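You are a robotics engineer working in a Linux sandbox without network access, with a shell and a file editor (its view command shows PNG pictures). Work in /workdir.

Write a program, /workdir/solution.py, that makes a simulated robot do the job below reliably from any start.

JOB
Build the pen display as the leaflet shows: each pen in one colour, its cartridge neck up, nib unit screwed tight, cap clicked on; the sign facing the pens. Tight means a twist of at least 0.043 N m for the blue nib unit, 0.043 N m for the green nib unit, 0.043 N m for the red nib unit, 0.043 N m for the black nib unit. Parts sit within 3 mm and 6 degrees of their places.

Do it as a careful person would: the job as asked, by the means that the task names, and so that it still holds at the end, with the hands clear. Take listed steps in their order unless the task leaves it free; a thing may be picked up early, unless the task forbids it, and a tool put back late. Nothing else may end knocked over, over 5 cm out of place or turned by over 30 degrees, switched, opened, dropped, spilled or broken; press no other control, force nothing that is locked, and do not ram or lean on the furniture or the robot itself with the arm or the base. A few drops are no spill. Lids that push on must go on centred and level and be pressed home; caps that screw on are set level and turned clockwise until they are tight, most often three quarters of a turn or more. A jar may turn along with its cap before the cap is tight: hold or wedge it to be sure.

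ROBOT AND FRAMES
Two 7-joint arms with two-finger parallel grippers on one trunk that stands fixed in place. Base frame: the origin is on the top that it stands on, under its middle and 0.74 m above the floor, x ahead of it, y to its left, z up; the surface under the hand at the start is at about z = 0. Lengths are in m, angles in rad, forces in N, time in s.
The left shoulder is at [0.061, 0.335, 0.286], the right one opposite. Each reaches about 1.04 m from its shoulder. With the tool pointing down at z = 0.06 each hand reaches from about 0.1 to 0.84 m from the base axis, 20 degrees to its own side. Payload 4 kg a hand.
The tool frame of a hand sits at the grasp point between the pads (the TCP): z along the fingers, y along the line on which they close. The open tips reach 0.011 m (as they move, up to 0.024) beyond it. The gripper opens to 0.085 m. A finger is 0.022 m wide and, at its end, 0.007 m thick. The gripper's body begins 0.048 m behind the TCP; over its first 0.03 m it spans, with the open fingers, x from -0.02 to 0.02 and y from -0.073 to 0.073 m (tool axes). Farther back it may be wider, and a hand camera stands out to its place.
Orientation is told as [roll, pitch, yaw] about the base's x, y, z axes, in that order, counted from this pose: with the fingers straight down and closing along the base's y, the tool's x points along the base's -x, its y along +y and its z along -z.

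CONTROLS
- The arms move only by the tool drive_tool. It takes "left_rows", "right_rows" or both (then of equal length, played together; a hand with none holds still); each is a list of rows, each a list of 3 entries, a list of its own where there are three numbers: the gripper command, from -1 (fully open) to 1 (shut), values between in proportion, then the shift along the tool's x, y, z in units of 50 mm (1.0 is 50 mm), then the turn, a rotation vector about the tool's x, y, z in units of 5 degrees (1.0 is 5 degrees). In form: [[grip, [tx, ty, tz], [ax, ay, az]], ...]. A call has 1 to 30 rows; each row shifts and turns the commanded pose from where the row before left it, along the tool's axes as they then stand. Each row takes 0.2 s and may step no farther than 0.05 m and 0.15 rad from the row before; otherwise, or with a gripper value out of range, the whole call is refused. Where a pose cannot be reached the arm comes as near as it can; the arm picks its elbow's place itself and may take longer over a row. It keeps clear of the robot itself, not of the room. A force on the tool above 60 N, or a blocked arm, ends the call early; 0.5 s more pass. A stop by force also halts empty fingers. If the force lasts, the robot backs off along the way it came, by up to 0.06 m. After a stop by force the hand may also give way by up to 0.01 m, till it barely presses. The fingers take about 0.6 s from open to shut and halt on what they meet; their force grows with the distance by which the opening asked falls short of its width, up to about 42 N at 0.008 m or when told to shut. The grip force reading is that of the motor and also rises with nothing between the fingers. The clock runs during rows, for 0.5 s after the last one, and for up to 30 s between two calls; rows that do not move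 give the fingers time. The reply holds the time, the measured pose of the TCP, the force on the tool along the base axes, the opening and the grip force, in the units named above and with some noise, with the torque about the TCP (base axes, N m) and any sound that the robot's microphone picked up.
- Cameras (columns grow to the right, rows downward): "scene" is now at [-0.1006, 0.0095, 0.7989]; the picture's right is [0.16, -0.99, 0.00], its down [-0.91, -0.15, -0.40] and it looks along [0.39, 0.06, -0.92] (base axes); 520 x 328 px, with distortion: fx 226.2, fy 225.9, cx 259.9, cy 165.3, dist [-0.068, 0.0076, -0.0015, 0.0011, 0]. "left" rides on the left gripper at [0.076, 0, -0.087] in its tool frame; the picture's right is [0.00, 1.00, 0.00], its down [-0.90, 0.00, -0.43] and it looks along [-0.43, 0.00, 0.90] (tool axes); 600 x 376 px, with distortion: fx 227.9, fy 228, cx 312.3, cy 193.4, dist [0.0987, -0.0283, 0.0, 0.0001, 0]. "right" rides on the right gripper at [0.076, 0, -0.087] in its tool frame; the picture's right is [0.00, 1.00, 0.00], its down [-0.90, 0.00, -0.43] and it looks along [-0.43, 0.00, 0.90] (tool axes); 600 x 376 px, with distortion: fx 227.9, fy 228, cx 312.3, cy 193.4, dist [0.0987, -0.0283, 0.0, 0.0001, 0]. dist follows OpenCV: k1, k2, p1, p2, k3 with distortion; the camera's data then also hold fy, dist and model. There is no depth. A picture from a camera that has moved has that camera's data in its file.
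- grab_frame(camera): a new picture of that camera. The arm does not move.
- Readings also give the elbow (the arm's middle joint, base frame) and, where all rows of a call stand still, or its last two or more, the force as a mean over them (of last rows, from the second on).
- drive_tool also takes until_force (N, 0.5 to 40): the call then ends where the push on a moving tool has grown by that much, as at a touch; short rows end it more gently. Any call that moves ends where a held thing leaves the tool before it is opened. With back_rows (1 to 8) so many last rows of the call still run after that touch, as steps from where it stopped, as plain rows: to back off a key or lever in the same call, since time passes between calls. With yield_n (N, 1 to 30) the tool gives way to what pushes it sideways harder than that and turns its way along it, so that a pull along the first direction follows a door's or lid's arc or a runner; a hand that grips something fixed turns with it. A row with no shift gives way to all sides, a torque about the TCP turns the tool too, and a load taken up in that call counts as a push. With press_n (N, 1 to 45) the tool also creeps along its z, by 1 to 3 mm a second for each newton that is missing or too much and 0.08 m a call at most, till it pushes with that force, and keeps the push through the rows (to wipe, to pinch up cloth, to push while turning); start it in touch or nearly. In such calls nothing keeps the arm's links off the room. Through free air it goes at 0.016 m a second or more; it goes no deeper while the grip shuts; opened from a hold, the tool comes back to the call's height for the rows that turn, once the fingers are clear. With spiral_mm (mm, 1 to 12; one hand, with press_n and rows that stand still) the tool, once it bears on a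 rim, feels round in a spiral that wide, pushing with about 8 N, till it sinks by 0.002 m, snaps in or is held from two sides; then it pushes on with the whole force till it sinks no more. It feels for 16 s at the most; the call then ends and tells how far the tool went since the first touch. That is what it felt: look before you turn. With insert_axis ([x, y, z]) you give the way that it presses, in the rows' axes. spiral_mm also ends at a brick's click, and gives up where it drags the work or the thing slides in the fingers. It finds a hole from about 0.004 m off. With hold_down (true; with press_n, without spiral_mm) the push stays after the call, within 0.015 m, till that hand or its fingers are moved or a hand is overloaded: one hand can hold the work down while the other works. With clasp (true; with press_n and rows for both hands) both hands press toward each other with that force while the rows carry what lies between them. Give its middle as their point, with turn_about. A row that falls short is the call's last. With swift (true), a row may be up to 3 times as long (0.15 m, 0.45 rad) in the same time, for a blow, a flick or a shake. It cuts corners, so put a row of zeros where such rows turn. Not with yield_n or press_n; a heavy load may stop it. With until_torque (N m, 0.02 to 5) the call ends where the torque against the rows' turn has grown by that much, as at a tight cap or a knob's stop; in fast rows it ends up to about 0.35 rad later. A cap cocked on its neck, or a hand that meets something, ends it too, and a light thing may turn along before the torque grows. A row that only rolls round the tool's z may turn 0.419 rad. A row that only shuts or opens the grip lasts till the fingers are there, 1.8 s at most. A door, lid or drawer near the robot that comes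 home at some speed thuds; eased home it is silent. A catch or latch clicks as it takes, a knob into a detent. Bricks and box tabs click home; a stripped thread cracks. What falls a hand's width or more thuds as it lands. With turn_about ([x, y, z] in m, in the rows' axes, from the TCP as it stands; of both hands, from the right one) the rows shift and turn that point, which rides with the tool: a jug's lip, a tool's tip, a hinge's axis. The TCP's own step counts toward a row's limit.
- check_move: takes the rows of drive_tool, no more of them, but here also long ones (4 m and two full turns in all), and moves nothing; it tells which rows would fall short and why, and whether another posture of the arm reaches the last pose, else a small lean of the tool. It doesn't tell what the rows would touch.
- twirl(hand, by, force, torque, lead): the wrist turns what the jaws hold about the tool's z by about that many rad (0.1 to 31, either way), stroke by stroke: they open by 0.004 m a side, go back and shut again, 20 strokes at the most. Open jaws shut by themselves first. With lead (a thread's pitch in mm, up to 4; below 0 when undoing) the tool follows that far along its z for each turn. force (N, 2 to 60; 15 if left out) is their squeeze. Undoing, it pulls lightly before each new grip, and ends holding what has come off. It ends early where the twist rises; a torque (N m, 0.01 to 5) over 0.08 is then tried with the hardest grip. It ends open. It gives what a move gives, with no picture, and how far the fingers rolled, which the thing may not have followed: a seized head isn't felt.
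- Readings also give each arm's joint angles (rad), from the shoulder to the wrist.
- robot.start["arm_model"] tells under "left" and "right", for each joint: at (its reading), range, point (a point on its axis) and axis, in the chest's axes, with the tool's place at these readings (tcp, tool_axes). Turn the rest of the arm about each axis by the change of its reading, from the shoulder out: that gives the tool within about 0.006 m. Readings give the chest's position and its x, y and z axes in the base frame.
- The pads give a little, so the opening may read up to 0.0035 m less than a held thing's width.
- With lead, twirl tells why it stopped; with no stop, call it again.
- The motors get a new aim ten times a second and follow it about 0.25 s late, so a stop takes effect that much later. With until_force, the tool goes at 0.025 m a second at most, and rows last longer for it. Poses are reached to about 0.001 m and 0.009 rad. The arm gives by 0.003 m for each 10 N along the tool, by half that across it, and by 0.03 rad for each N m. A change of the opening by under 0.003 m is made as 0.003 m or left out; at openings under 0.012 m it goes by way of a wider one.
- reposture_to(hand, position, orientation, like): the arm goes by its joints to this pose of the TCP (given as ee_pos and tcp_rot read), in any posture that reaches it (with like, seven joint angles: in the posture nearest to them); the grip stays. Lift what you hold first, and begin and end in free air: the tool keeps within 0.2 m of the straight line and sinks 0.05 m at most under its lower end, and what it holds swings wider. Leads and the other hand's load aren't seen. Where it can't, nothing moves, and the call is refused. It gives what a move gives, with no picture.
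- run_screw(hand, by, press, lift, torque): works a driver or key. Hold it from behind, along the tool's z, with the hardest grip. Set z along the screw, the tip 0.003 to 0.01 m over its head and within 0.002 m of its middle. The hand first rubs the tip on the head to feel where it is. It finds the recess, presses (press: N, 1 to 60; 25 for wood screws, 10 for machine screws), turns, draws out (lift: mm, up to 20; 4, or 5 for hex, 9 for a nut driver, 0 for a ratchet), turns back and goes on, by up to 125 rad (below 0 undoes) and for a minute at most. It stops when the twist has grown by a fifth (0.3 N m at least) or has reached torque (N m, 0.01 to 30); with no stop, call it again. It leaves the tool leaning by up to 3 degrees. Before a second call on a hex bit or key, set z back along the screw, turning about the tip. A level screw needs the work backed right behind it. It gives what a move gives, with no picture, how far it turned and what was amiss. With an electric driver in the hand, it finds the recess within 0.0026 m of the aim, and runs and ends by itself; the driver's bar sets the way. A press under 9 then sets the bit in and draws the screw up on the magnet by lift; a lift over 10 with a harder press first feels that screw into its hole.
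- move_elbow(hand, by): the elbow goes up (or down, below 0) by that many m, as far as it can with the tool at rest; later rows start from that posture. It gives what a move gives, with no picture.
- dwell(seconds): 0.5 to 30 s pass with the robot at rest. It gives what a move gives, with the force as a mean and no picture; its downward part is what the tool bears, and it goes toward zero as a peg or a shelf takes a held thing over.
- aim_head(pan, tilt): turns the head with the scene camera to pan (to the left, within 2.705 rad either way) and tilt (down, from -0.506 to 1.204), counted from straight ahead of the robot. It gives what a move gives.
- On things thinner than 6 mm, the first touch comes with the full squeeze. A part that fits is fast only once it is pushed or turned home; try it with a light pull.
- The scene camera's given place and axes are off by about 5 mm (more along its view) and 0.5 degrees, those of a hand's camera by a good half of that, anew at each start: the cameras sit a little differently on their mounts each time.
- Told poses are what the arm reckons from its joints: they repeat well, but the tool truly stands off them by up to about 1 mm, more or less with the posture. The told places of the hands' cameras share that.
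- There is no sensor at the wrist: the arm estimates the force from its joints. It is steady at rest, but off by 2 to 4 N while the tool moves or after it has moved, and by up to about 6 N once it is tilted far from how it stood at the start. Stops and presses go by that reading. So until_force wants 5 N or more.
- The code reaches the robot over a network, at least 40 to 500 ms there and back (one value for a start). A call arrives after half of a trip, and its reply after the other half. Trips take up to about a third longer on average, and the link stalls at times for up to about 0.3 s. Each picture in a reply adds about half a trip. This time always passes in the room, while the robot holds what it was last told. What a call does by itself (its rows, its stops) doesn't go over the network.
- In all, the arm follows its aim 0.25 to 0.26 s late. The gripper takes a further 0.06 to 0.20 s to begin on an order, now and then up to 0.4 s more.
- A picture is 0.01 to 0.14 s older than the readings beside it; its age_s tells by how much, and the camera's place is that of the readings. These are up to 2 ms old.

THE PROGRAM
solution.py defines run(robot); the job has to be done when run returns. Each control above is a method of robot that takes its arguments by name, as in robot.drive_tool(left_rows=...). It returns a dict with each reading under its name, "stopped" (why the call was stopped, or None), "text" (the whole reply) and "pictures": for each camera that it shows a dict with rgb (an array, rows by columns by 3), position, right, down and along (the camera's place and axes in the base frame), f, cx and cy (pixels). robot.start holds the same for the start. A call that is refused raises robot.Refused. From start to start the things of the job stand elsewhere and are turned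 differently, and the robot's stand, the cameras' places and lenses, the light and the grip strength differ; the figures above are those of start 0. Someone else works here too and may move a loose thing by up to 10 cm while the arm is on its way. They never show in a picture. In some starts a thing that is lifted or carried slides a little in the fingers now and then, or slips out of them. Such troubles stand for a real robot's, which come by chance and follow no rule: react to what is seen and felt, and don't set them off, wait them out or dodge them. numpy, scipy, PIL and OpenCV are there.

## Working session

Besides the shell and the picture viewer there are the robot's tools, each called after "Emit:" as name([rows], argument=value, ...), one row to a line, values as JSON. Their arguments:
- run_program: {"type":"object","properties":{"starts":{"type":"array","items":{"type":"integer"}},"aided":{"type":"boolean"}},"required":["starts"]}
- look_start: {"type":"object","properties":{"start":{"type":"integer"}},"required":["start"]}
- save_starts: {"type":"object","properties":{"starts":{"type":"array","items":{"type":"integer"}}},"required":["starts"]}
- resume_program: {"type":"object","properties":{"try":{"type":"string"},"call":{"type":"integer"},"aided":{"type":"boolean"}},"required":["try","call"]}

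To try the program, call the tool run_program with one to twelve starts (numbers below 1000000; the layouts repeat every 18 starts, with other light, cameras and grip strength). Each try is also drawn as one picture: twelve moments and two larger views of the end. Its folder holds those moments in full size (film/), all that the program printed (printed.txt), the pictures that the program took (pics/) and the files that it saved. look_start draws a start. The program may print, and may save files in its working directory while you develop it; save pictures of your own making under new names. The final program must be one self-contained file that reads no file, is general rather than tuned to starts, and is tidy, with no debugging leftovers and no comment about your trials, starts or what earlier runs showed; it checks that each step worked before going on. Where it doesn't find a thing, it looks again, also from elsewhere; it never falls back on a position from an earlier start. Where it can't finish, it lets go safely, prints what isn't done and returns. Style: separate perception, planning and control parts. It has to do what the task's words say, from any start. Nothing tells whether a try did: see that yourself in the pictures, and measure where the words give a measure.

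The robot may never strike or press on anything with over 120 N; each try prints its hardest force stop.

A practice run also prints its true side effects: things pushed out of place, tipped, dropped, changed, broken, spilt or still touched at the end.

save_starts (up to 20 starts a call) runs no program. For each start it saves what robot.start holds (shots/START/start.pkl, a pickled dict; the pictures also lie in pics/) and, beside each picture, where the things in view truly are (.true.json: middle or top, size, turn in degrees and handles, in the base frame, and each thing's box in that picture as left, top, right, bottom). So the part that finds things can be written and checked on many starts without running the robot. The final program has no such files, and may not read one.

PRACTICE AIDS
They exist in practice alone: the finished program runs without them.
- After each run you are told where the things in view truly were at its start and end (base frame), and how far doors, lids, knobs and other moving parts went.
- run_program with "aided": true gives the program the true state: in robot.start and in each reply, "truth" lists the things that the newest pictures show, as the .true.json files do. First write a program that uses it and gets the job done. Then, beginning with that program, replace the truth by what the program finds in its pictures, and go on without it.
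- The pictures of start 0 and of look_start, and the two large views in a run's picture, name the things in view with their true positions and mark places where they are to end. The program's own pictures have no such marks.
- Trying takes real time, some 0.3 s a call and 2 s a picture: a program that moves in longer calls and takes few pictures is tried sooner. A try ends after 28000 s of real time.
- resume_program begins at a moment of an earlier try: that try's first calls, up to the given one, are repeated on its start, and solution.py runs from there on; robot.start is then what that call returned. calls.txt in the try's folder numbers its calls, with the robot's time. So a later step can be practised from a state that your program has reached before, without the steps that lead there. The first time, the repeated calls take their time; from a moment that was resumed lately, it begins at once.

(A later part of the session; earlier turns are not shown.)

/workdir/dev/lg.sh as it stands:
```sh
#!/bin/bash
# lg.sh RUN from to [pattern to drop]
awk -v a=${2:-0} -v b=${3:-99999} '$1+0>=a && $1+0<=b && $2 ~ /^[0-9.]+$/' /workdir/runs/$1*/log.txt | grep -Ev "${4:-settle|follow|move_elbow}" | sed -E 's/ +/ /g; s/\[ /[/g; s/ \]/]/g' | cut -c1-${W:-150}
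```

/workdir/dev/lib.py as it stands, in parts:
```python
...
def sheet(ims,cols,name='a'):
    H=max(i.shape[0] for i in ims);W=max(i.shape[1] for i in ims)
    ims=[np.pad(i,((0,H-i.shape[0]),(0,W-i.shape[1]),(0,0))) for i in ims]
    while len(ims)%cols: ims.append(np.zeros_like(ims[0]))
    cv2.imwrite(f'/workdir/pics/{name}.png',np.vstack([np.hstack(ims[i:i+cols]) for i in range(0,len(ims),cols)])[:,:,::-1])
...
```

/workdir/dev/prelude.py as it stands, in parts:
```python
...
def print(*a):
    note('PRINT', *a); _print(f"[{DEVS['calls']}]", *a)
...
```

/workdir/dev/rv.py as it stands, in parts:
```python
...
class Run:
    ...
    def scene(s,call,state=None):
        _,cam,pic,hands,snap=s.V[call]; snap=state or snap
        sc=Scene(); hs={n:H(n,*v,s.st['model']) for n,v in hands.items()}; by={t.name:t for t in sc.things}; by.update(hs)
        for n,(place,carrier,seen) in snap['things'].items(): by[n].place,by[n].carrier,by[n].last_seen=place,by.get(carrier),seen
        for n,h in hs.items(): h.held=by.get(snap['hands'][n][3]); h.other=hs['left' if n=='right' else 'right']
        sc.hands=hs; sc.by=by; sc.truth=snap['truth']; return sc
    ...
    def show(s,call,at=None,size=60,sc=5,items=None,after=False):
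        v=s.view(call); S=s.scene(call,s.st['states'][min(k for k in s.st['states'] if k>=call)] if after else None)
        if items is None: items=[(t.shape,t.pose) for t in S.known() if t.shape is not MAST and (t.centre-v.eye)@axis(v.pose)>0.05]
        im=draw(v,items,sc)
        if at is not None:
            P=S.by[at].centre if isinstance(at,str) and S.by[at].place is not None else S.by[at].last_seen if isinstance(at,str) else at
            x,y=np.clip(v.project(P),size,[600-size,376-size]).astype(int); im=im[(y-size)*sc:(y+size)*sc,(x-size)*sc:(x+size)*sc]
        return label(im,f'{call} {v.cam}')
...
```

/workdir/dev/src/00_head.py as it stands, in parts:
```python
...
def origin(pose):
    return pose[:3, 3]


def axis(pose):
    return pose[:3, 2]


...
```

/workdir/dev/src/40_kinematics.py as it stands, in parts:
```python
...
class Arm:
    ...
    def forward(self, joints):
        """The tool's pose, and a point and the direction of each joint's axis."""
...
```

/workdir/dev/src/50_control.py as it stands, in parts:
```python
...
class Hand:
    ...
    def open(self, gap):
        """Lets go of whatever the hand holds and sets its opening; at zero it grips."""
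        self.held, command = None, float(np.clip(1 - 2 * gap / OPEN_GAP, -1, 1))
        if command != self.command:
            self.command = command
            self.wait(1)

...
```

View /workdir/runs/015_start0/film.png

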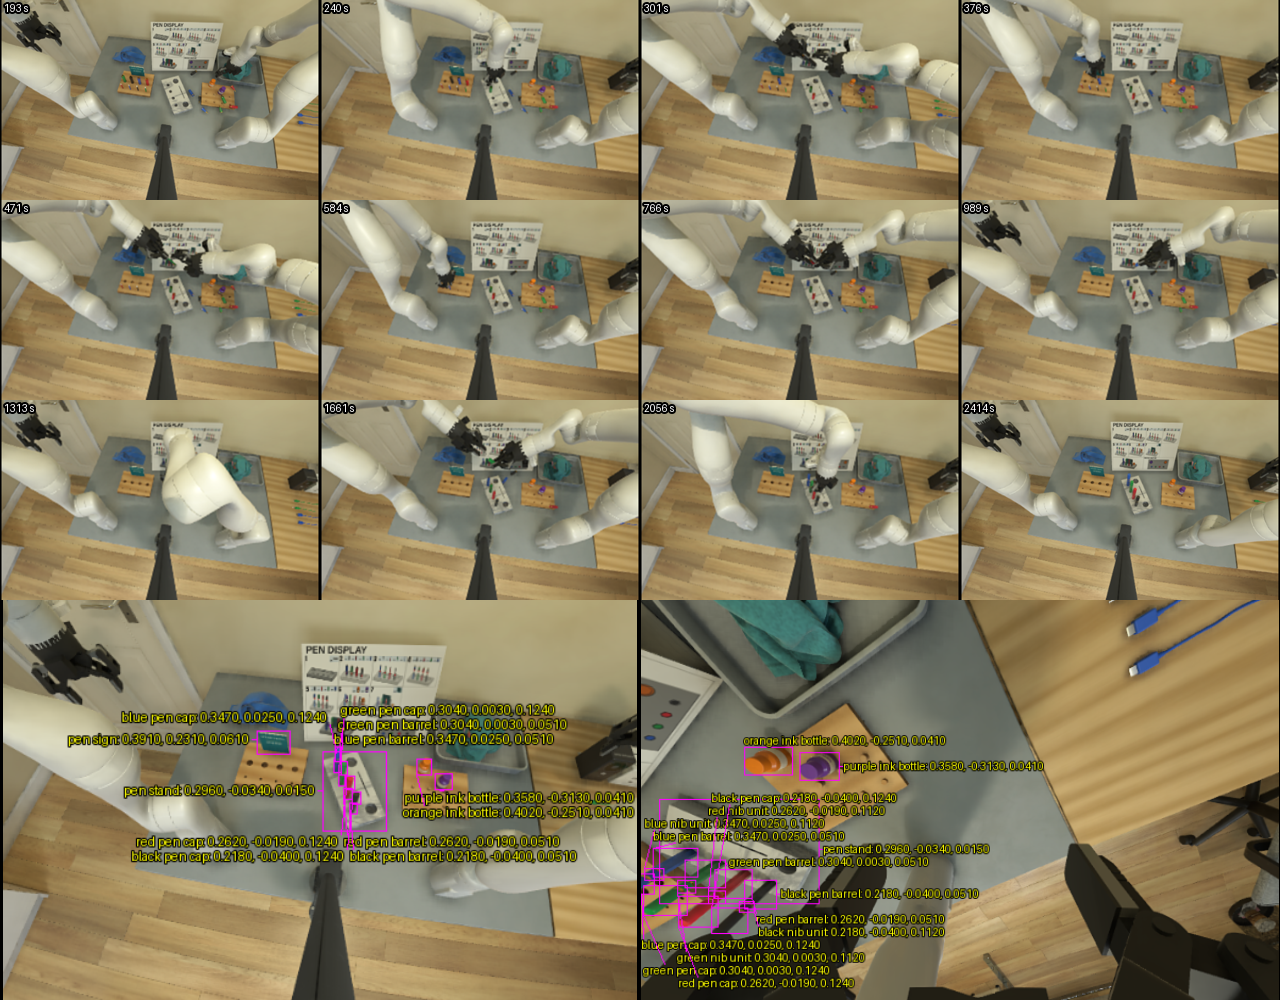

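```bash
cd /workdir; W=170 dev/lg.sh 015 860 1300 "settle|follow|move_elbow"; grep -A14 "spiral" runs/015_start0/log.txt | grep -v "^ *[0-9]" | cut -c1-150 | head -8; grep -n "618" runs/015_start0/calls.txt | head -3; grep " 615 " runs/015_start0/log.txt
```

```text
 860 1758.4 confirm blue cap 0.73 True at [414.21 -81.44 9.14] tilt 92 err [-0.79 -0.44 0.14] tt 90
 860 1758.4 take blue cap right 5.01 2.08 3.13 29.00
 866 1766.9 shut 18.10 18.00 [0.39 0.85 0.48]
 867 1768.4 == blue cap 2
 874 1778.9 handover blue cap 0.76 d[0.05 -0.17 0.27] r[0.01 1.16 0.51]
 880 1786.9 shut 18.10 17.50 [0.33 -0.25 0.8]
 882 1789.4 == blue cap 3
 888 1800.4 inspect blue cap 0.79 d[0.09 0.19 1.59] r[0.12 1.53 -0.01]
 891 1804.5 inspect2 0.70 d[0. -0.21 0.] r[0.96 0. -0.03] d[0.11 0.23 0.02] r[0.1 0.64 -0.]
 895 1810.9 barrel 0.76 [0.23 -0.22 -0.]
 895 1810.9 hover left [-0.85 0.24 -0.09]
 895 1810.9 own view -0.58488315 [-0.99 1.41]
 899 1819.0 inspect blue cap 0.80 d[-0.69 0.2 0.19] r[-0.06 -1.22 0.01]
 902 1823.2 inspect2 0.78 d[0. -0.08 0.] r[0.24 0. -0.01] d[-0.28 0.13 0.05] r[-0.03 -0.64 0.01]
 906 1830.4 barrel 0.88 [-0.02 0.19 0.]
 906 1830.4 hover left [-0.05 0.83 -0.09]
 906 1830.4 own view -0.6511039 [-1.04 0.75]
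 911 1837.0 lowered blue cap [0.2 -0.08 16.58]
 912 1854.1 spiral [3.1 -1.28 16.58] time_s: 1854.1
 913 1855.3 PRINT Setback: the blue cap did not go in.
 913 1855.3 == blue cap 4
 917 1863.7 inspect blue cap 0.80 d[0.08 0.22 -0.15] r[-0.16 -0.12 0.02]
 920 1867.9 inspect2 0.80 d[0. -0.23 0.] r[0.18 0. -0.] d[0.16 0.31 -0.04] r[-0.3 0.28 0.03]
 924 1875.3 barrel 0.69 [0.36 0.31 0.]
 924 1875.3 hover left [0.05 0.76 0.17]
 924 1875.3 own view -0.689781 [-1.11 1.24]
 928 1882.3 inspect blue cap 0.81 d[0.08 0.16 -0.16] r[-0.01 -0.65 0.03]
 931 1886.6 inspect2 0.79 d[0. -0.35 0.] r[0.89 0. -0.] d[0.39 0.19 0.02] r[-0.06 0.32 0.02]
 935 1893.9 barrel 0.78 [-0.01 -0.01 -0.]
 935 1893.9 hover left [0.34 -0.23 -0.24]
 935 1893.9 own view -0.6604546 [-0.4 1.19]
 940 1901.7 lowered blue cap [0.29 -0.07 0.27]
 942 1904.0 == blue cap 5
 945 1906.3 barrel 0.90 [0.21 -0.53 -0.]
 945 1906.3 hover left [-0.15 -0.27 -0.16]
 952 1915.2 ! left drive_tool ['heard: snap']
 952 1915.2 press 15 snap [1.01 -1.75 -0.93]
 953 1916.6 == black cap 1
 962 1935.4 confirm black cap 0.60 True at [483.04 -136.16 9.91] tilt 90 err [0.04 -0.16 0.91] tt 90
 962 1935.4 take black cap right 9.03 3.21 8.70 33.49
 968 1944.3 shut 17.50 17.49 [-0.51 -0.43 0.61]
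 969 1945.8 == black cap 2
 975 1957.3 == black cap 3
 983 1971.8 confirm black cap 0.64 True at [425.05 -119.71 11.42] tilt 83 err [1.05 0.29 2.42] tt 90
 983 1971.8 take black cap right 0.76 4.00 0.00 34.00
 990 1981.3 shut 17.50 18.00 [-0.12 0.39 -0.22]
 991 1982.9 == black cap 4
 999 1997.8 handover black cap 0.75 d[-2.15 0.38 2.73] r[0.03 -1.01 0.26]
1005 2006.3 shut 17.50 17.50 [0.53 0.14 0.12]
1007 2008.8 == black cap 5
1013 2020.1 inspect black cap 0.77 d[1.14 0.05 1.57] r[-0.04 -0.22 -0.01]
1016 2024.3 inspect2 0.78 d[0. -0.3 0.] r[0.38 -0. -0.] d[0.31 0.04 -0.] r[-0.04 0.37 -0.01]
1020 2031.0 barrel 0.83 [-0.4 -0.45 -0.]
1020 2031.0 hover left [-0.28 -0.64 0.04]
1020 2031.0 own view 0.751509 [-0.17 -0.19]
1025 2038.7 lowered black cap [0.62 0.66 0.92]
1027 2041.0 == black cap 6
1030 2043.2 barrel 0.85 [-0.41 -0.19 0.]
1030 2043.2 hover left [-0.22 0.1 -0.13]
1037 2051.9 press 15 [0.68 -2.2 0.47]
1038 2054.2 ! left drive_tool ['heard: snap']
1038 2054.2 press 25 snap [2.18 -3.6 -0.63]
1039 2055.5 == red cap 1
1048 2071.8 confirm red cap 0.70 True at [265.63 -391.74 20.47] tilt 90 err [-0.37 0.26 -0.53] tt 91
1048 2071.8 take red cap right 10.76 2.78 9.45 33.49
1054 2080.1 shut 17.30 17.49 [-0.36 0.01 0.65]
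1055 2081.6 == red cap 2
1060 2090.0 == red cap 3
1067 2100.4 confirm red cap 0.76 True at [264. -480.85 8.79] tilt 90 err [0. -0.85 -0.21] tt 90
1067 2100.4 take red cap right 2.07 4.00 2.05 34.00
1074 2109.8 shut 17.30 18.00 [0.41 -0.93 -0.4]
1075 2111.4 == red cap 4
1080 2118.1 == red cap 5
1087 2128.7 confirm red cap 0.77 True at [282.67 -480.59 9.36] tilt 88 err [-0.33 -0.59 0.36] tt 90
1088 2130.0 take red cap right 2.14 4.00 2.05 34.00
1095 2138.9 shut 17.50 18.00 [0.52 0.65 -0.32]
1096 2140.6 == red cap 6
1101 2146.8 == red cap 7
1108 2157.6 confirm red cap 0.77 True at [283.7 -480.41 9.56] tilt 88 err [-0.3 -0.41 0.56] tt 90
1108 2157.6 take red cap right 1.93 4.00 1.13 34.00
1115 2166.8 shut 17.50 18.00 [0.06 -1.03 0.51]
1116 2168.4 == red cap 8
1123 2178.2 handover red cap 0.58 d[-0.25 -0.13 0.26] r[-0. -0.42 0.21]
1129 2186.3 shut 17.30 17.50 [0.61 -0.44 0.25]
1131 2189.1 == red cap 9
1137 2199.6 inspect red cap 0.74 d[-0.3 -0.23 1.17] r[0.01 -0.02 -0.]
1140 2203.8 inspect2 0.73 d[0. -0.55 0.] r[0.65 -0. -0.] d[0.56 -0.21 0.03] r[0. 0.64 -0.]
1145 2211.7 barrel 1.00 [-0.51 -0.34 -0.]
1145 2211.7 hover left [-0.13 -0.87 -0.02]
1145 2211.7 own view 0.7554368 [-0.67 1.09]
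1150 2218.2 lowered red cap [0.37 -0.2 16.91]
1151 2235.4 spiral [0.67 -3.1 16.71] time_s: 2235.4
1152 2236.5 PRINT Setback: the red cap did not go in.
1152 2236.5 == red cap 10
1156 2244.2 inspect red cap 0.73 d[-0.75 -0.18 0.32] r[-0.1 -0.7 -0.01]
1159 2248.4 inspect2 0.74 d[0. -0.82 0.] r[0.88 -0. -0.] d[0.82 -0.14 0.04] r[-0.14 0.87 -0.]
1164 2257.9 barrel 0.84 [-0.06 0.01 0.]
1164 2257.9 hover left [-0.35 0.2 0.07]
1164 2257.9 own view 0.7783885 [-0.75 1.19]
1169 2264.6 lowered red cap [0.26 -0.67 16.49]
1170 2281.8 spiral [0.96 -4.37 16.59] time_s: 2281.8
1171 2283.1 PRINT Setback: the red cap did not go in.
1171 2283.1 == red cap 11
1175 2290.8 inspect red cap 0.73 d[-0.55 -0.12 0.14] r[-0.12 -0.39 0.]
1178 2294.9 inspect2 0.74 d[0. -0.35 0.] r[0.64 -0. -0.01] d[0.36 -0.1 0.02] r[-0.12 0.66 0.01]
1182 2301.9 barrel 0.85 [-0.12 0.4 0.]
1182 2301.9 hover left [-0.28 0.84 0.09]
1182 2301.9 own view 0.7528437 [-0.76 0.39]
1187 2308.4 lowered red cap [-0.63 -1.36 16.04]
1188 2325.5 spiral [2.07 -1.36 16.24] time_s: 2325.5
1189 2326.7 PRINT Setback: the red cap did not go in.
1189 2326.7 == red cap 12
1194 2337.4 inspect red cap 0.74 d[-0.57 -0.09 -0.07] r[-0.27 -0.6 -0.]
1197 2341.6 inspect2 0.75 d[0. -0.29 0.] r[0.26 -0. -0.] d[0.28 -0.11 0.02] r[-0.21 0.24 -0.]
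1202 2350.5 barrel 1.00 [0.08 -0.65 -0.]
1202 2350.5 hover left [0.46 -1. -0.11]
1202 2350.5 own view 0.7669676 [-0.48 0.37]
1207 2358.0 lowered red cap [-0.37 -0.81 -0.41]
1209 2360.8 == red cap 13
1212 2362.7 barrel 0.91 [-0.09 -0.46 -0.]
1212 2362.7 hover left [-0.11 -0.46 -0.03]
1219 2371.5 press 15 [0.76 -1.51 0.36]
1220 2373.7 ! left drive_tool ['heard: snap']
1220 2373.7 press 25 snap [1.36 -2.31 -0.74]
1221 2375.0 == check 5
1231 2388.5 seated blue cap 0.55 [-0.2 -0.2 1.16] 0.40
1231 2388.5 seated green cap 0.58 [-0.43 1.61 1.04] 1.22
1231 2388.5 seated red cap 0.70 [-1.14 2.51 2.72] 1.99
1231 2388.5 seated black cap 0.53 [-1.34 -1.08 0.95] 0.36
1231 2388.5 == red cap 14
1234 2392.5 barrel 0.93 [0.38 0.45 0.]
1234 2392.5 hover left [-0.26 1. 0.22]
1240 2400.2 press 15 [0.54 -2.37 -0.83]
1241 2402.4 press 25 [1.54 -3.37 -0.83]
1242 2404.6 press 35 [2.04 -4.57 -0.93]
1243 2406.7 press 45 [3.04 -6.37 -1.03]
1244 2408.1 PRINT Setback: the red cap did not click.
1246 2414.4 PRINT Not done: red cap, purple ink bottle, orange ink bottle, teal sign.
1246 2414.4 real 2921.20 cpu 70.89
left_ee_pos: [0.3501, 0.0257, 0.1709]
left_tcp_rot: [-0.003, -0.004, -2.171]
left_wrist_force: [-3.2, 1.1, 5.5]
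left_mean force: [-1.45, 0.31, 6.96]
left_ft_torque: [-0.19, -0.31, -0.07]
left_finger_gap: 0.0181
left_gripper_force: 41.2
left_joint angles: [0.953, 0.419, 0.206, 1.808, -
377:377 618.3 s drive_tool
618:618 1191.8 s reposture_to
 615 1184.4   ! left drive_tool  ['left hand out of reach, approached as far as the arm can: row 4 (row 4: the arm would meet the other']
 615 1184.4 == green nib unit 2
```

```bash
cd /workdir; export OMP_NUM_THREADS=1 OPENBLAS_NUM_THREADS=1; python - <<'E'
exec(open('/workdir/dev/rv.py').read().split("if __name__")[0])
r=Run('015')
ims=[]
for c in (490,564,646,748,831,906,1020,1145):
    S=r.scene(c); h=[h for h in S.hands.values() if h.held][0]
    ims.append(r.show(c,origin(h.held.pose),sc=6,size=36))
sheet(ims,4)
for c in (673,687,693,706):
    S=r.scene(c,r.st['states'][min(k for k in r.st['states'] if k>=c)]); p=S.by['black nib unit']; print(c,origin(p.pose)*1000,axis(p.pose))
S=r.scene(673); p=S.by['black nib unit']; print(origin(p.pose)*1000,axis(p.pose))
S=r.scene(607)
for h in S.hands.values(): print(h.name,h.arm.forward(h.joints)[1][[1,3,5]],origin(h.pose))
E
```

```text
673 [ 309.16 -177.12   11.72] [-0.98 -0.08 -0.21]
687 [ 309.16 -177.12   11.72] [-0.98 -0.08 -0.21]
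693 [ 307.96 -169.17   10.02] [-0.97 -0.16 -0.15]
706 [ 307.96 -169.17   10.02] [-0.97 -0.16 -0.15]
[ 309.23 -185.05   12.32] [-0.98  0.03 -0.21]
left [[ 0.07  0.33  0.29]
 [ 0.15 -0.02  0.5 ]
 [ 0.25 -0.31  0.41]] [ 0.23 -0.32  0.1 ]
right [[ 0.06 -0.34  0.29]
 [ 0.04 -0.35  0.71]
 [ 0.27 -0.56  0.67]] [ 0.27 -0.56  0.36]
```

View /workdir/pics/a.png

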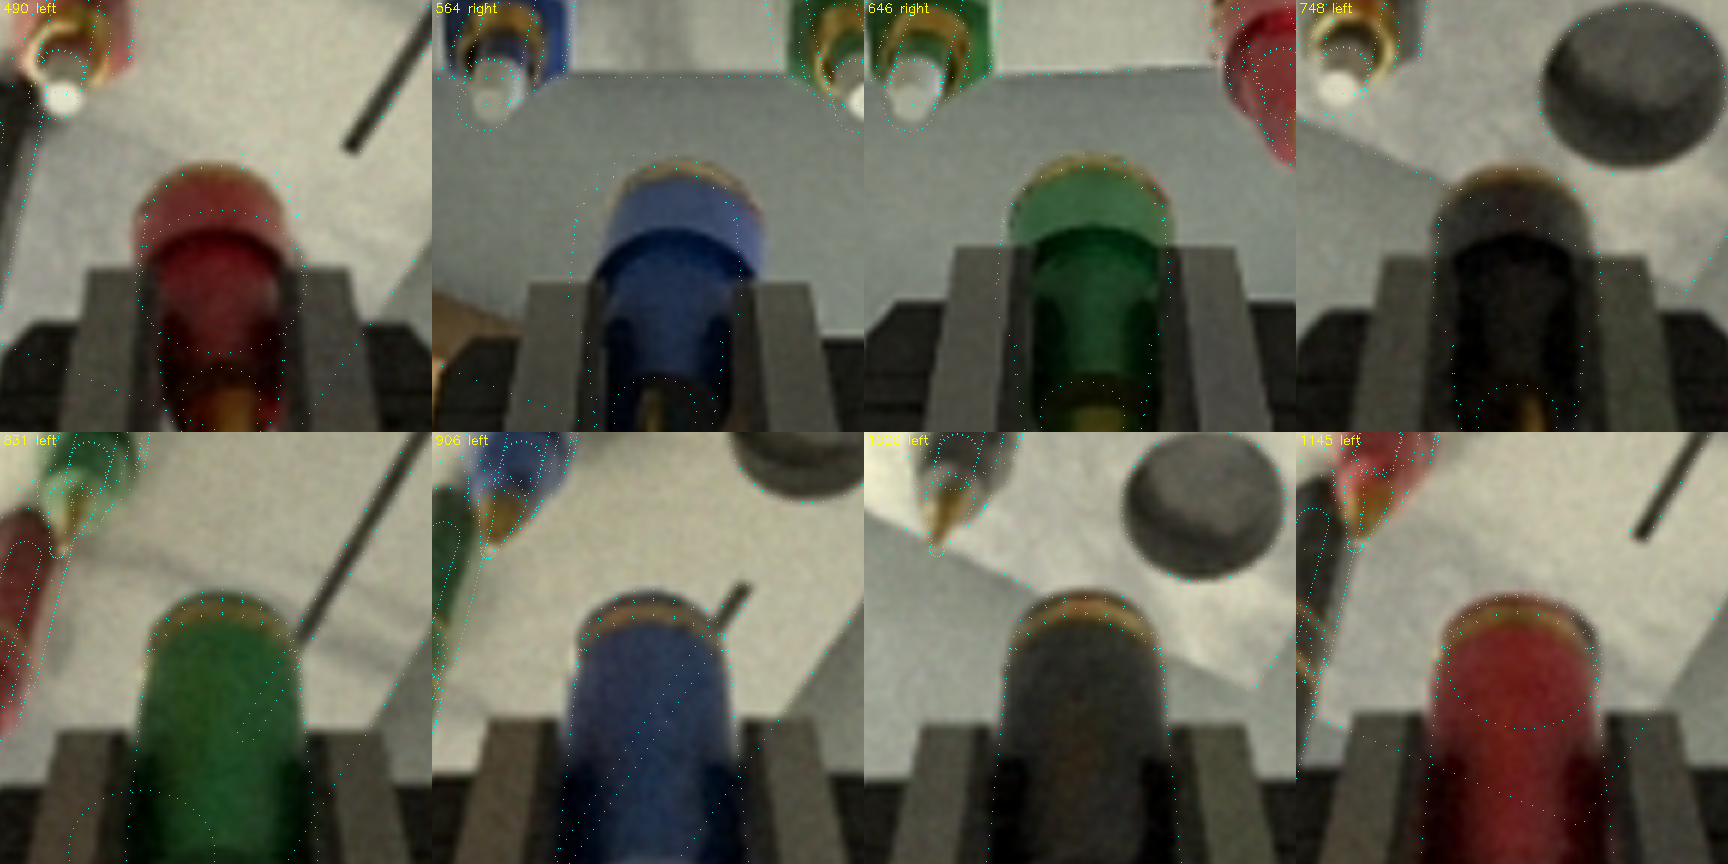

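```bash
cd /workdir; cat dev/g4.py; grep -il "crack\|strip" runs/*/printed.txt; grep -h -i -A3 "twirl\|rolled" runs/00[4-9]*/printed.txt runs/01[0-2]*/printed.txt 2>/dev/null | grep -i "rolled\|stopped\|heard\|twirl" | cut -c1-200 | head -20; W=170 dev/lg.sh 015 480 750 "zzz" | grep inspect2
```

```text
exec(open('/workdir/dev/lib.py').read())
from multiprocessing import Pool
class Fake:
    def __init__(s,st,name):
        s.name=name; s.side=1 if name=='left' else -1
        s.arm=Arm(st['arm_model'][name],np.array(st['chest position']))
        s.joints=np.array(st[name+'_joint angles']); s.pose=rdpose(st,name); s.gap=0.03; s.held=None; s.pose=pose_along([.27,s.side*.56,.36],-Z,heading(s.side*30*DEG))
        s.home=pose_along([.33,s.side*.3,.36],-Z,X)
        s.parking=pose_along([.27,s.side*.56,.36],-Z,heading(180*DEG-s.side*20*DEG))
    def go(s,poses):
        s.joints=s.arm.follow(s.joints,poses)[-1]; s.pose=poses[-1]
def scene(s):
    P=pickle.load(open(f'/workdir/dev/scene{s}.pkl','rb')); sc=Scene()
    for t in sc.things:
        if t.name in P: t.put(P[t.name])
    return sc
def job(s):
    st=load(s)['start']; sc=scene(s); H=[Fake(st,n) for n in('left','right')]; H[0].other,H[1].other=H[1],H[0]
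    L=[]
    for p in sc.parts:
        t0=time.time(); G=plan_grasps(H,p,sc.seat(p),sc.known(p)); dt=time.time()-t0
        tilt=angle_between(axis(p.pose),Z)/DEG
        if not G: m=f'{p.name} NONE {p.centre*1000} tilt {tilt:.0f} ({dt:.0f}s)'
        else:
            g=G[0]; pl=inverse(g.grip.tool); top=upright_in_hand(pl); useful=top or takeover(p.kind,pl,g.grip.width) is not None
            m=f'{p.name} c{g.cost:.1f} {g.hand.name[0]} {"top" if top else "side"} {"" if useful else "USELESS"} room {g.room*1000:.1f} lean {angle_between(axis(g.tool),-Z)/DEG:.0f} ({dt:.0f}s)'
        if (not G or g.room<1.5*MM) and tilt>60:
            t0=time.time(); D=next(plan_drags(H,p,sc.known(p)),None)
            m+=f' | drag {D and (D[0].name[0],round(angle_between(axis(D[1]),-Z)/DEG),D[2]*1000,round(abs(unit(D[2])@axis(p.pose)),2))} ({time.time()-t0:.0f}s)'
        if not G or g.cost>7 or dt>3 or g.room<1.5*MM: L.append(m)
        p.put(sc.seat(p),sc.stand)
    return f'{s}: '+'\n    '.join(L)
if __name__=='__main__':
  with Pool(2) as p:
    for r in p.imap(job,[int(a) for a in sys.argv[1:]] or STARTS): print(r)
 486 784.5 inspect2 0.69 d[0. -1.25 0.] r[1.71 -0. 0.] d[1.21 -0.2 -0.05] r[0. 1.7 0.]
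 497 802.4 inspect2 0.69 d[0. -1.4 0.] r[1.78 0. -0.] d[1.38 -0.19 -0.09] r[0.06 1.71 -0.01]
 560 985.2 inspect2 0.60 d[0. 1.21 0.] r[-2.65 0. -0.03] d[1.25 -0.19 -0.16] r[-0.06 2.43 -0.02]
 572 1005.6 inspect2 0.60 d[0. 1.21 0.] r[-1.78 0. 0.09] d[0.82 -0.15 -0.16] r[-0.04 0.9 -0.]
 642 1228.0 inspect2 0.76 d[0. -0.21 0.] r[0.85 0. -0.01] d[-0.21 0.03 -0.01] r[-0.09 -0.47 0.]
 744 1489.7 inspect2 0.64 d[0. -0.68 0.] r[1.34 0. -0.04] d[0.69 -0.08 -0.04] r[0. 1.36 -0.]
```

```bash
cd /workdir; export OMP_NUM_THREADS=1 OPENBLAS_NUM_THREADS=1; ls runs; grep -l "twirl" runs/*/calls.txt; timeout 550 python dev/g4.py | cut -c1-170
```

```text
002_start1
003_start0
004_start0
005_start0
006_start0
007_start0
008_start0
009_start0
010_start0
010_start1
011_start10
011_start11
011_start12
011_start19
011_start2
011_start3
011_start4
011_start5
011_start6
011_start7
011_start8
011_start9
012_start13
012_start14
012_start15
012_start16
012_start17
013_start0
014_start0
015_start0
runs/007_start0/calls.txt
runs/008_start0/calls.txt
runs/009_start0/calls.txt
runs/015_start0/calls.txt
0: blue nib unit c7.9 l side  room 2.9 lean 18 (1s)
    black nib unit c11.8 r side  room 0.1 lean 15 (0s) | drag ('r', 0, array([-21.09,  45.99,   0.  ]), np.float64(0.44)) (0s)
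    red cap c11.0 r side USELESS room 2.9 lean 17 (0s)
    black cap c9.7 r side USELESS room 3.6 lean 0 (0s)
1: blue nib unit c13.7 r side USELESS room 2.6 lean 2 (2s)
    black nib unit NONE [ 135.31 -266.14    6.02] tilt 101 (0s) | drag ('l', 0, array([-35.73,  -4.81,   0.  ]), np.float64(0.27)) (0s)
19: blue nib unit c16.7 r side USELESS room 1.8 lean 10 (1s)
    black nib unit NONE [ 135.6  -265.69    6.63] tilt 102 (0s) | drag ('l', 0, array([-35.74,  -4.73,   0.  ]), np.float64(0.27)) (0s)
2: blue nib unit c13.7 r side  room 0.4 lean 29 (0s) | drag ('r', 0, array([ -5.87, -35.57,   0.  ]), np.float64(0.27)) (0s)
    green nib unit c10.4 r side  room 1.5 lean 29 (0s)
    red nib unit c8.9 r side  room 1.6 lean 38 (0s)
    red cap c13.0 l side  room 3.4 lean 33 (0s)
    black cap c9.6 r side USELESS room 3.6 lean 1 (0s)
3: red nib unit c10.4 r side USELESS room 3.0 lean 25 (0s)
    blue cap c11.0 r side  room 0.3 lean 15 (0s) | drag ('r', 0, array([-3.59, 15.46,  0.  ]), np.float64(0.65)) (0s)
    black cap c10.1 r side  room 0.5 lean 15 (2s) | drag ('r', 0, array([ 2.34, -7.65,  0.  ]), np.float64(1.0)) (1s)
4: blue nib unit c8.1 r side  room 1.6 lean 26 (0s)
    red nib unit NONE [ 401.68 -572.09    7.35] tilt 99 (0s) | drag ('r', 0, array([ 15.35, -36.94,   0.  ]), np.float64(0.0)) (0s)
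    black nib unit c11.5 r side USELESS room 3.1 lean 6 (0s)
    green cap c8.4 r side USELESS room 3.5 lean 1 (0s)
    red cap c9.0 r side USELESS room 3.7 lean 1 (0s)
5: green nib unit NONE [ 241.25 -455.3     6.55] tilt 102 (0s) | drag ('r', 20, array([-29.69, -25.26,   0.  ]), np.float64(0.13)) (0s)
    blue cap c9.4 r side USELESS room 4.0 lean 0 (0s)
    green cap c8.7 r side  room 0.5 lean 15 (1s) | drag ('r', 0, array([-1.35, 14.36,  0.  ]), np.float64(0.28)) (0s)
    black cap c11.4 r side USELESS room 2.5 lean 16 (0s)
6: blue nib unit c9.3 r side  room 0.7 lean 12 (0s) | drag ('r', 0, array([-5.98,  8.73,  0.  ]), np.float64(0.64)) (1s)
    black nib unit NONE [ 300.41 -338.07   18.62] tilt 98 (0s) | drag ('r', 20, array([ 13.09, -20.12,   0.  ]), np.float64(0.0)) (1s)
    black cap c18.6 l side  room 0.0 lean 15 (0s) | drag ('r', 20, array([-22.75,   5.43,   0.  ]), np.float64(0.13)) (1s)
7: blue nib unit NONE [ 399.77 -312.44   18.73] tilt 95 (0s) | drag ('r', 0, array([28.35, 26.76,  0.  ]), np.float64(0.13)) (1s)
    green nib unit c8.4 r side USELESS room 3.5 lean 12 (0s)
    blue cap c8.5 r side USELESS room 3.8 lean 0 (0s)
    black cap c7.0 r side  room 1.0 lean 15 (0s) | drag ('r', 0, array([15.52, -1.55,  0.  ]), np.float64(0.13)) (1s)
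8: red nib unit c11.9 r side USELESS room 2.7 lean 11 (1s)
    black nib unit c16.2 l side  room 0.3 lean 18 (0s) | drag ('r', 20, array([-23.38,  -0.53,   0.  ]), np.float64(0.13)) (0s)
    orange ink bottle c9.8 r side USELESS room 2.1 lean 30 (1s)
9: blue nib unit c14.0 l side  room 0.5 lean 18 (0s) | drag ('r', 20, array([-20.87,   5.69,   0.  ]), np.float64(0.27)) (0s)
    green nib unit NONE [ 384.8  -288.97    5.46] tilt 101 (0s) | drag None (1s)
    red nib unit c8.3 r side  room 1.5 lean 16 (1s)
    blue cap c9.4 r side  room 0.8 lean 15 (0s) | drag ('r', 20, array([ 4.95, 12.18,  0.  ]), np.float64(0.88)) (1s)
    red cap c13.9 r side USELESS room 1.8 lean 15 (1s)
10: green nib unit c18.2 r side USELESS room 0.3 lean 16 (1s) | drag ('r', 35, array([-14.39,  -1.01,   0.  ]), np.float64(0.27)) (0s)
    red nib unit NONE [ 425.82 -219.1     6.44] tilt 101 (0s) | drag ('r', 0, array([ 32.03, -54.83,   0.  ]), np.float64(0.64)) (0s)
    blue cap c12.4 r side USELESS room 1.5 lean 15 (0s)
11: blue nib unit c9.2 r side  room 0.7 lean 18 (0s) | drag ('r', 20, array([15.4 , 11.08,  0.  ]), np.float64(0.44)) (1s)
    green nib unit c19.7 l side  room 0.6 lean 29 (0s) | drag ('r', 35, array([-38.45,  11.04,   0.  ]), np.float64(0.0)) (0s)
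    red nib unit c18.5 l side  room 1.3 lean 25 (0s) | drag ('r', 20, array([-15.52,  -1.53,   0.  ]), np.float64(0.13)) (0s)
    black nib unit c8.7 l side  room 3.2 lean 10 (0s)
12: red nib unit c10.1 l side  room 3.3 lean 5 (0s)
13: green nib unit c9.2 r side  room 0.6 lean 18 (0s) | drag ('r', 0, array([  4.27, -21.21,   0.  ]), np.float64(0.27)) (0s)
    black nib unit NONE [ 197.69 -471.84    6.35] tilt 99 (0s) | drag ('r', 20, array([-39.34,   7.25,   0.  ]), np.float64(0.0)) (0s)
    green cap c19.9 r side USELESS room 0.5 lean 30 (0s) | drag ('r', 20, array([-0.84, 21.9 ,  0.  ]), np.float64(0.88)) (0s)
14: green nib unit c8.8 r side  room 0.5 lean 7 (0s) | drag ('r', 0, array([11.3 ,  5.68,  0.  ]), np.float64(0.44)) (0s)
    black nib unit NONE [ 376.99 -269.      6.1 ] tilt 99 (0s) | drag ('r', 0, array([19.89,  2.07,  0.  ]), np.float64(0.99)) (0s)
    red cap c8.2 l side  room 4.0 lean 15 (0s)
15: blue nib unit c11.1 r side  room 0.7 lean 15 (0s) | drag ('r', 0, array([ 20.91, -11.77,   0.  ]), np.float64(0.0)) (1s)
    green nib unit c15.8 l side  room 0.7 lean 19 (0s) | drag ('r', 35, array([-21.35,   3.46,   0.  ]), np.float64(0.27)) (1s)
    red nib unit c19.9 l side USELESS room 0.9 lean 11 (0s) | drag ('r', 20, array([-15.87,   0.32,   0.  ]), np.float64(0.64)) (0s)
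    black nib unit c20.9 l side USELESS room 0.7 lean 8 (0s) | drag ('r', 20, array([-22.99,  32.73,   0.  ]), np.float64(0.0)) (0s)
    blue cap c12.0 r side  room 0.2 lean 15 (0s) | drag ('r', 20, array([-14.37,  -1.2 ,   0.  ]), np.float64(0.28)) (1s)
    green cap NONE [ 265.95 -176.46    8.48] tilt 89 (0s) | drag ('r', 0, array([14.21, 33.14,  0.  ]), np.float64(0.28)) (0s)
16: blue nib unit c10.6 r side  room 0.2 lean 18 (0s) | drag ('r', 0, array([ -8.29, -25.13,   0.  ]), np.float64(0.64)) (0s)
    red nib unit c8.6 r side  room 1.1 lean 15 (0s) | drag ('r', 0, array([-17.22, -31.68,   0.  ]), np.float64(0.27)) (0s)
    red cap c11.8 r side USELESS room 2.8 lean 16 (1s)
    black cap c7.1 r side  room 1.3 lean 1 (0s) | drag ('r', 20, array([ 5.44, 13.36,  0.  ]), np.float64(0.28)) (0s)
    orange ink bottle c8.9 r side  room 2.3 lean 30 (1s)
17: green nib unit c21.0 l side USELESS room 1.5 lean 5 (0s) | drag ('r', 20, array([-36.59, -13.46,   0.  ]), np.float64(0.13)) (0s)
    black nib unit c9.3 r side  room 1.0 lean 15 (0s) | drag ('r', 0, array([ 20.59, -11.09,   0.  ]), np.float64(0.13)) (1s)
    black cap NONE [ 316.61 -276.45    8.59] tilt 89 (0s) | drag ('r', 0, array([ 6.39, 22.5 ,  0.  ]), np.float64(0.13)) (0s)
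```

```bash
cd /workdir; for r in 007 008 009; do echo == $r; grep -i -E "roll|stop|heard|torque asked" runs/$r*/printed.txt | cut -c1-220 | head -8; grep -n twirl runs/$r*/solution.py | head -5; done
```

```text
== 007
136:        x.say(Rr,'twirl',robot.twirl(hand=Rr,by=6,lead=1.5,torque=0.06,force=20)); x.snap(L,'o_tw%d'%i); truth(x,N)
== 008
114:        r=robot.twirl(hand=Rr,by=by,lead=2,torque=tq,force=f)
115:        x.say(Rr,'twirl %s %s %s'%(by,tq,f),r); P({k:v for k,v in r.items() if not k.startswith(('left_','right_','chest','text','truth','pictures','head'))}); truth(x,N)
== 009
113:    x.say(Rr,'tw',robot.twirl(hand=Rr,by=3,lead=2,torque=.08,force=20))
```

```bash
cd /workdir; sed -n 108,120p runs/008_start0/solution.py | cut -c1-200; cut -c1-260 runs/008_start0/printed.txt | tail -22
```

```text
    r=x.r.grab_frame(camera='right')
    P([ (t['name'],t['centre'],t['yaw'],t['tilt']) for t in r['truth'] if t['name'] in names])
def run(robot):
    x=X2(robot); L,Rr='left','right'
    N=['blue nib unit','blue pen barrel','pen stand']
    for by,tq,f in [(3,0.045,20),(3,0.045,20),(3,0.06,20),(3,0.06,20),(2,0.08,20),(2,0.08,40),(2,0.12,40),(2,0.2,40),(2,0.3,40),(2,0.5,40)]:
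        r=robot.twirl(hand=Rr,by=by,lead=2,torque=tq,force=f)
        x.say(Rr,'twirl %s %s %s'%(by,tq,f),r); P({k:v for k,v in r.items() if not k.startswith(('left_','right_','chest','text','truth','pictures','head'))}); truth(x,N)
```

```bash
cd /workdir; ls -la runs/008_start0 | head; grep -v "^$" runs/008_start0/*.txt | grep -v calls.txt | cut -d: -f2- | cut -c1-230 | tail -32
```

```text
total 1512
drwxr-xr-x  4 agent agent    4096 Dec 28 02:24 .
drwxr-xr-x 32 agent agent    4096 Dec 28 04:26 ..
-rw-r--r--  1 agent agent    2843 Jan  1  1970 calls.txt
drwxr-xr-x  2 agent agent    4096 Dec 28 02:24 film
-rw-r--r--  1 agent agent 1509582 Jan  1  1970 film.png
-rw-r--r--  1 agent agent    5937 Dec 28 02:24 log.txt
drwxr-xr-x  2 agent agent    4096 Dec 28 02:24 pics
-rw-r--r--  1 agent agent       0 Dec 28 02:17 printed.txt
-rw-r--r--  1 agent agent    6365 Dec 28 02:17 solution.py
twirl 3 0.045 20 t 264.1 [347.8  24.7 130.2] [ -0.5  -0.5 176.3] F [2.0, 0.3, 2.3] Tz 0.03 gap 0.0192 0.1 | the twist at the wrist rose to the torque asked for ['stops so far: 1, the hardest at 60 N', 'fingers rolled: 0.838', 'str
{'stopped': 'the twist at the wrist rose to the torque asked for', 'time_s': 264.1, 'stops so far': '1, the hardest at 60 N', 'fingers rolled': 0.838, 'strokes': 3}
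[('pen stand', [0.296, -0.034, 0.015], -153.0, 0), ('blue pen barrel', [0.347, 0.025, 0.051], -95.0, 0), ('blue nib unit', [0.347, 0.025, 0.112], -20.0, 0)]
twirl 3 0.045 20 t 275.5 [347.9  24.6 130.1] [ -0.6  -0.6 168. ] F [0.6, -1.6, 1.0] Tz 0.09 gap 0.0192 0.0 | the twist at the wrist rose to the torque asked for ['stops so far: 1, the hardest at 60 N', 'fingers rolled: 0.052', 'st
{'stopped': 'the twist at the wrist rose to the torque asked for', 'time_s': 275.5, 'stops so far': '1, the hardest at 60 N', 'fingers rolled': 0.052, 'strokes': 2}
[('pen stand', [0.296, -0.034, 0.015], -153.0, 0), ('blue pen barrel', [0.347, 0.025, 0.051], -98.0, 0), ('blue nib unit', [0.347, 0.025, 0.112], -24.0, 0)]
twirl 3 0.06 20 t 286.8 [347.6  24.7 130. ] [ -0.6  -0.6 164.4] F [3.3, -1.4, 1.7] Tz 0.08 gap 0.0192 0.0 | the twist at the wrist rose to the torque asked for ['stops so far: 1, the hardest at 60 N', 'fingers rolled: 0.035', 'str
{'stopped': 'the twist at the wrist rose to the torque asked for', 'time_s': 286.8, 'stops so far': '1, the hardest at 60 N', 'fingers rolled': 0.035, 'strokes': 2}
[('pen stand', [0.296, -0.034, 0.015], -153.0, 0), ('blue pen barrel', [0.347, 0.025, 0.051], -98.0, 0), ('blue nib unit', [0.347, 0.025, 0.112], -24.0, 0)]
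twirl 3 0.06 20 t 298.1 [347.8  24.6 130.1] [ -0.7  -0.6 159.2] F [1.9, -2.6, 0.8] Tz -0.04 gap 0.0192 0.0 | the twist at the wrist rose to the torque asked for ['stops so far: 1, the hardest at 60 N', 'fingers rolled: 0.035', 'st
{'stopped': 'the twist at the wrist rose to the torque asked for', 'time_s': 298.1, 'stops so far': '1, the hardest at 60 N', 'fingers rolled': 0.035, 'strokes': 2}
[('pen stand', [0.296, -0.034, 0.015], -153.0, 0), ('blue pen barrel', [0.347, 0.025, 0.051], -98.0, 0), ('blue nib unit', [0.347, 0.025, 0.112], -24.0, 0)]
twirl 2 0.08 20 t 309.1 [347.8  24.4 130. ] [ -0.7  -0.8 154.3] F [1.1, -0.3, 0.6] Tz 0.06 gap 0.0192 0.0 | the twist at the wrist rose to the torque asked for ['stops so far: 1, the hardest at 60 N', 'fingers rolled: 0.035', 'str
{'stopped': 'the twist at the wrist rose to the torque asked for', 'time_s': 309.1, 'stops so far': '1, the hardest at 60 N', 'fingers rolled': 0.035, 'strokes': 2}
[('pen stand', [0.296, -0.034, 0.015], -153.0, 0), ('blue pen barrel', [0.347, 0.025, 0.051], -97.0, 0), ('blue nib unit', [0.347, 0.025, 0.112], -23.0, 0)]
twirl 2 0.08 40 t 320.8 [348.8  23.9 129.7] [ -0.8  -0.8 146.6] F [-0.1, 0.2, 1.1] Tz 0.03 gap 0.0192 0.1 | the twist at the wrist rose to the torque asked for ['stops so far: 1, the hardest at 60 N', 'fingers rolled: 0.035', 'str
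{'stopped': 'the twist at the wrist rose to the torque asked for', 'time_s': 320.8, 'stops so far': '1, the hardest at 60 N', 'fingers rolled': 0.035, 'strokes': 2}
[('pen stand', [0.296, -0.034, 0.015], -153.0, 0), ('blue pen barrel', [0.347, 0.025, 0.051], -97.0, 0), ('blue nib unit', [0.347, 0.025, 0.112], -23.0, 0)]
twirl 2 0.12 40 t 332.9 [348.4  23.6 129.8] [ -0.9  -0.8 136.4] F [1.4, -0.4, -0.5] Tz -0.06 gap 0.0192 0.0 | the twist at the wrist rose to the torque asked for ['stops so far: 1, the hardest at 60 N', 'fingers rolled: 0.035', 's
{'stopped': 'the twist at the wrist rose to the torque asked for', 'time_s': 332.9, 'stops so far': '1, the hardest at 60 N', 'fingers rolled': 0.035, 'strokes': 2}
[('pen stand', [0.296, -0.034, 0.015], -153.0, 0), ('blue pen barrel', [0.347, 0.025, 0.051], -98.0, 0), ('blue nib unit', [0.347, 0.025, 0.112], -24.0, 0)]
twirl 2 0.2 40 t 344.7 [347.8  23.7 129.8] [ -0.9  -0.8 128.5] F [1.6, -1.5, -0.9] Tz -0.07 gap 0.0192 0.0 | the twist at the wrist rose to the torque asked for ['stops so far: 1, the hardest at 60 N', 'fingers rolled: 0.035', 'st
{'stopped': 'the twist at the wrist rose to the torque asked for', 'time_s': 344.7, 'stops so far': '1, the hardest at 60 N', 'fingers rolled': 0.035, 'strokes': 2}
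[('pen stand', [0.296, -0.034, 0.015], -153.0, 0), ('blue pen barrel', [0.347, 0.025, 0.051], -98.0, 0), ('blue nib unit', [0.347, 0.025, 0.112], -24.0, 0)]
twirl 2 0.3 40 t 361.1 [347.3  24.1 129.6] [ 0.1 -1.  74.7] F [-0.2, 1.3, 0.9] Tz -0.1 gap 0.0192 0.0 | None ['stops so far: 1, the hardest at 60 N', 'fingers rolled: 2.007', 'strokes: 3']
{'stopped': None, 'time_s': 361.1, 'stops so far': '1, the hardest at 60 N', 'fingers rolled': 2.007, 'strokes': 3}
[('pen stand', [0.296, -0.034, 0.015], -153.0, 0), ('blue pen barrel', [0.347, 0.025, 0.051], -98.0, 0), ('blue nib unit', [0.347, 0.025, 0.112], -24.0, 0)]
twirl 2 0.5 40 t 377.0 [347.3  25.  130. ] [ 0.9  0.  21.2] F [1.6, -0.1, -0.7] Tz 0.1 gap 0.0192 0.1 | None ['stops so far: 1, the hardest at 60 N', 'fingers rolled: 2.007', 'strokes: 2']
{'stopped': None, 'time_s': 377.0, 'stops so far': '1, the hardest at 60 N', 'fingers rolled': 2.007, 'strokes': 2}
[('pen stand', [0.296, -0.034, 0.015], -153.0, 0), ('blue pen barrel', [0.347, 0.025, 0.051], -98.0, 0), ('blue nib unit', [0.347, 0.025, 0.112], -24.0, 0)]
```

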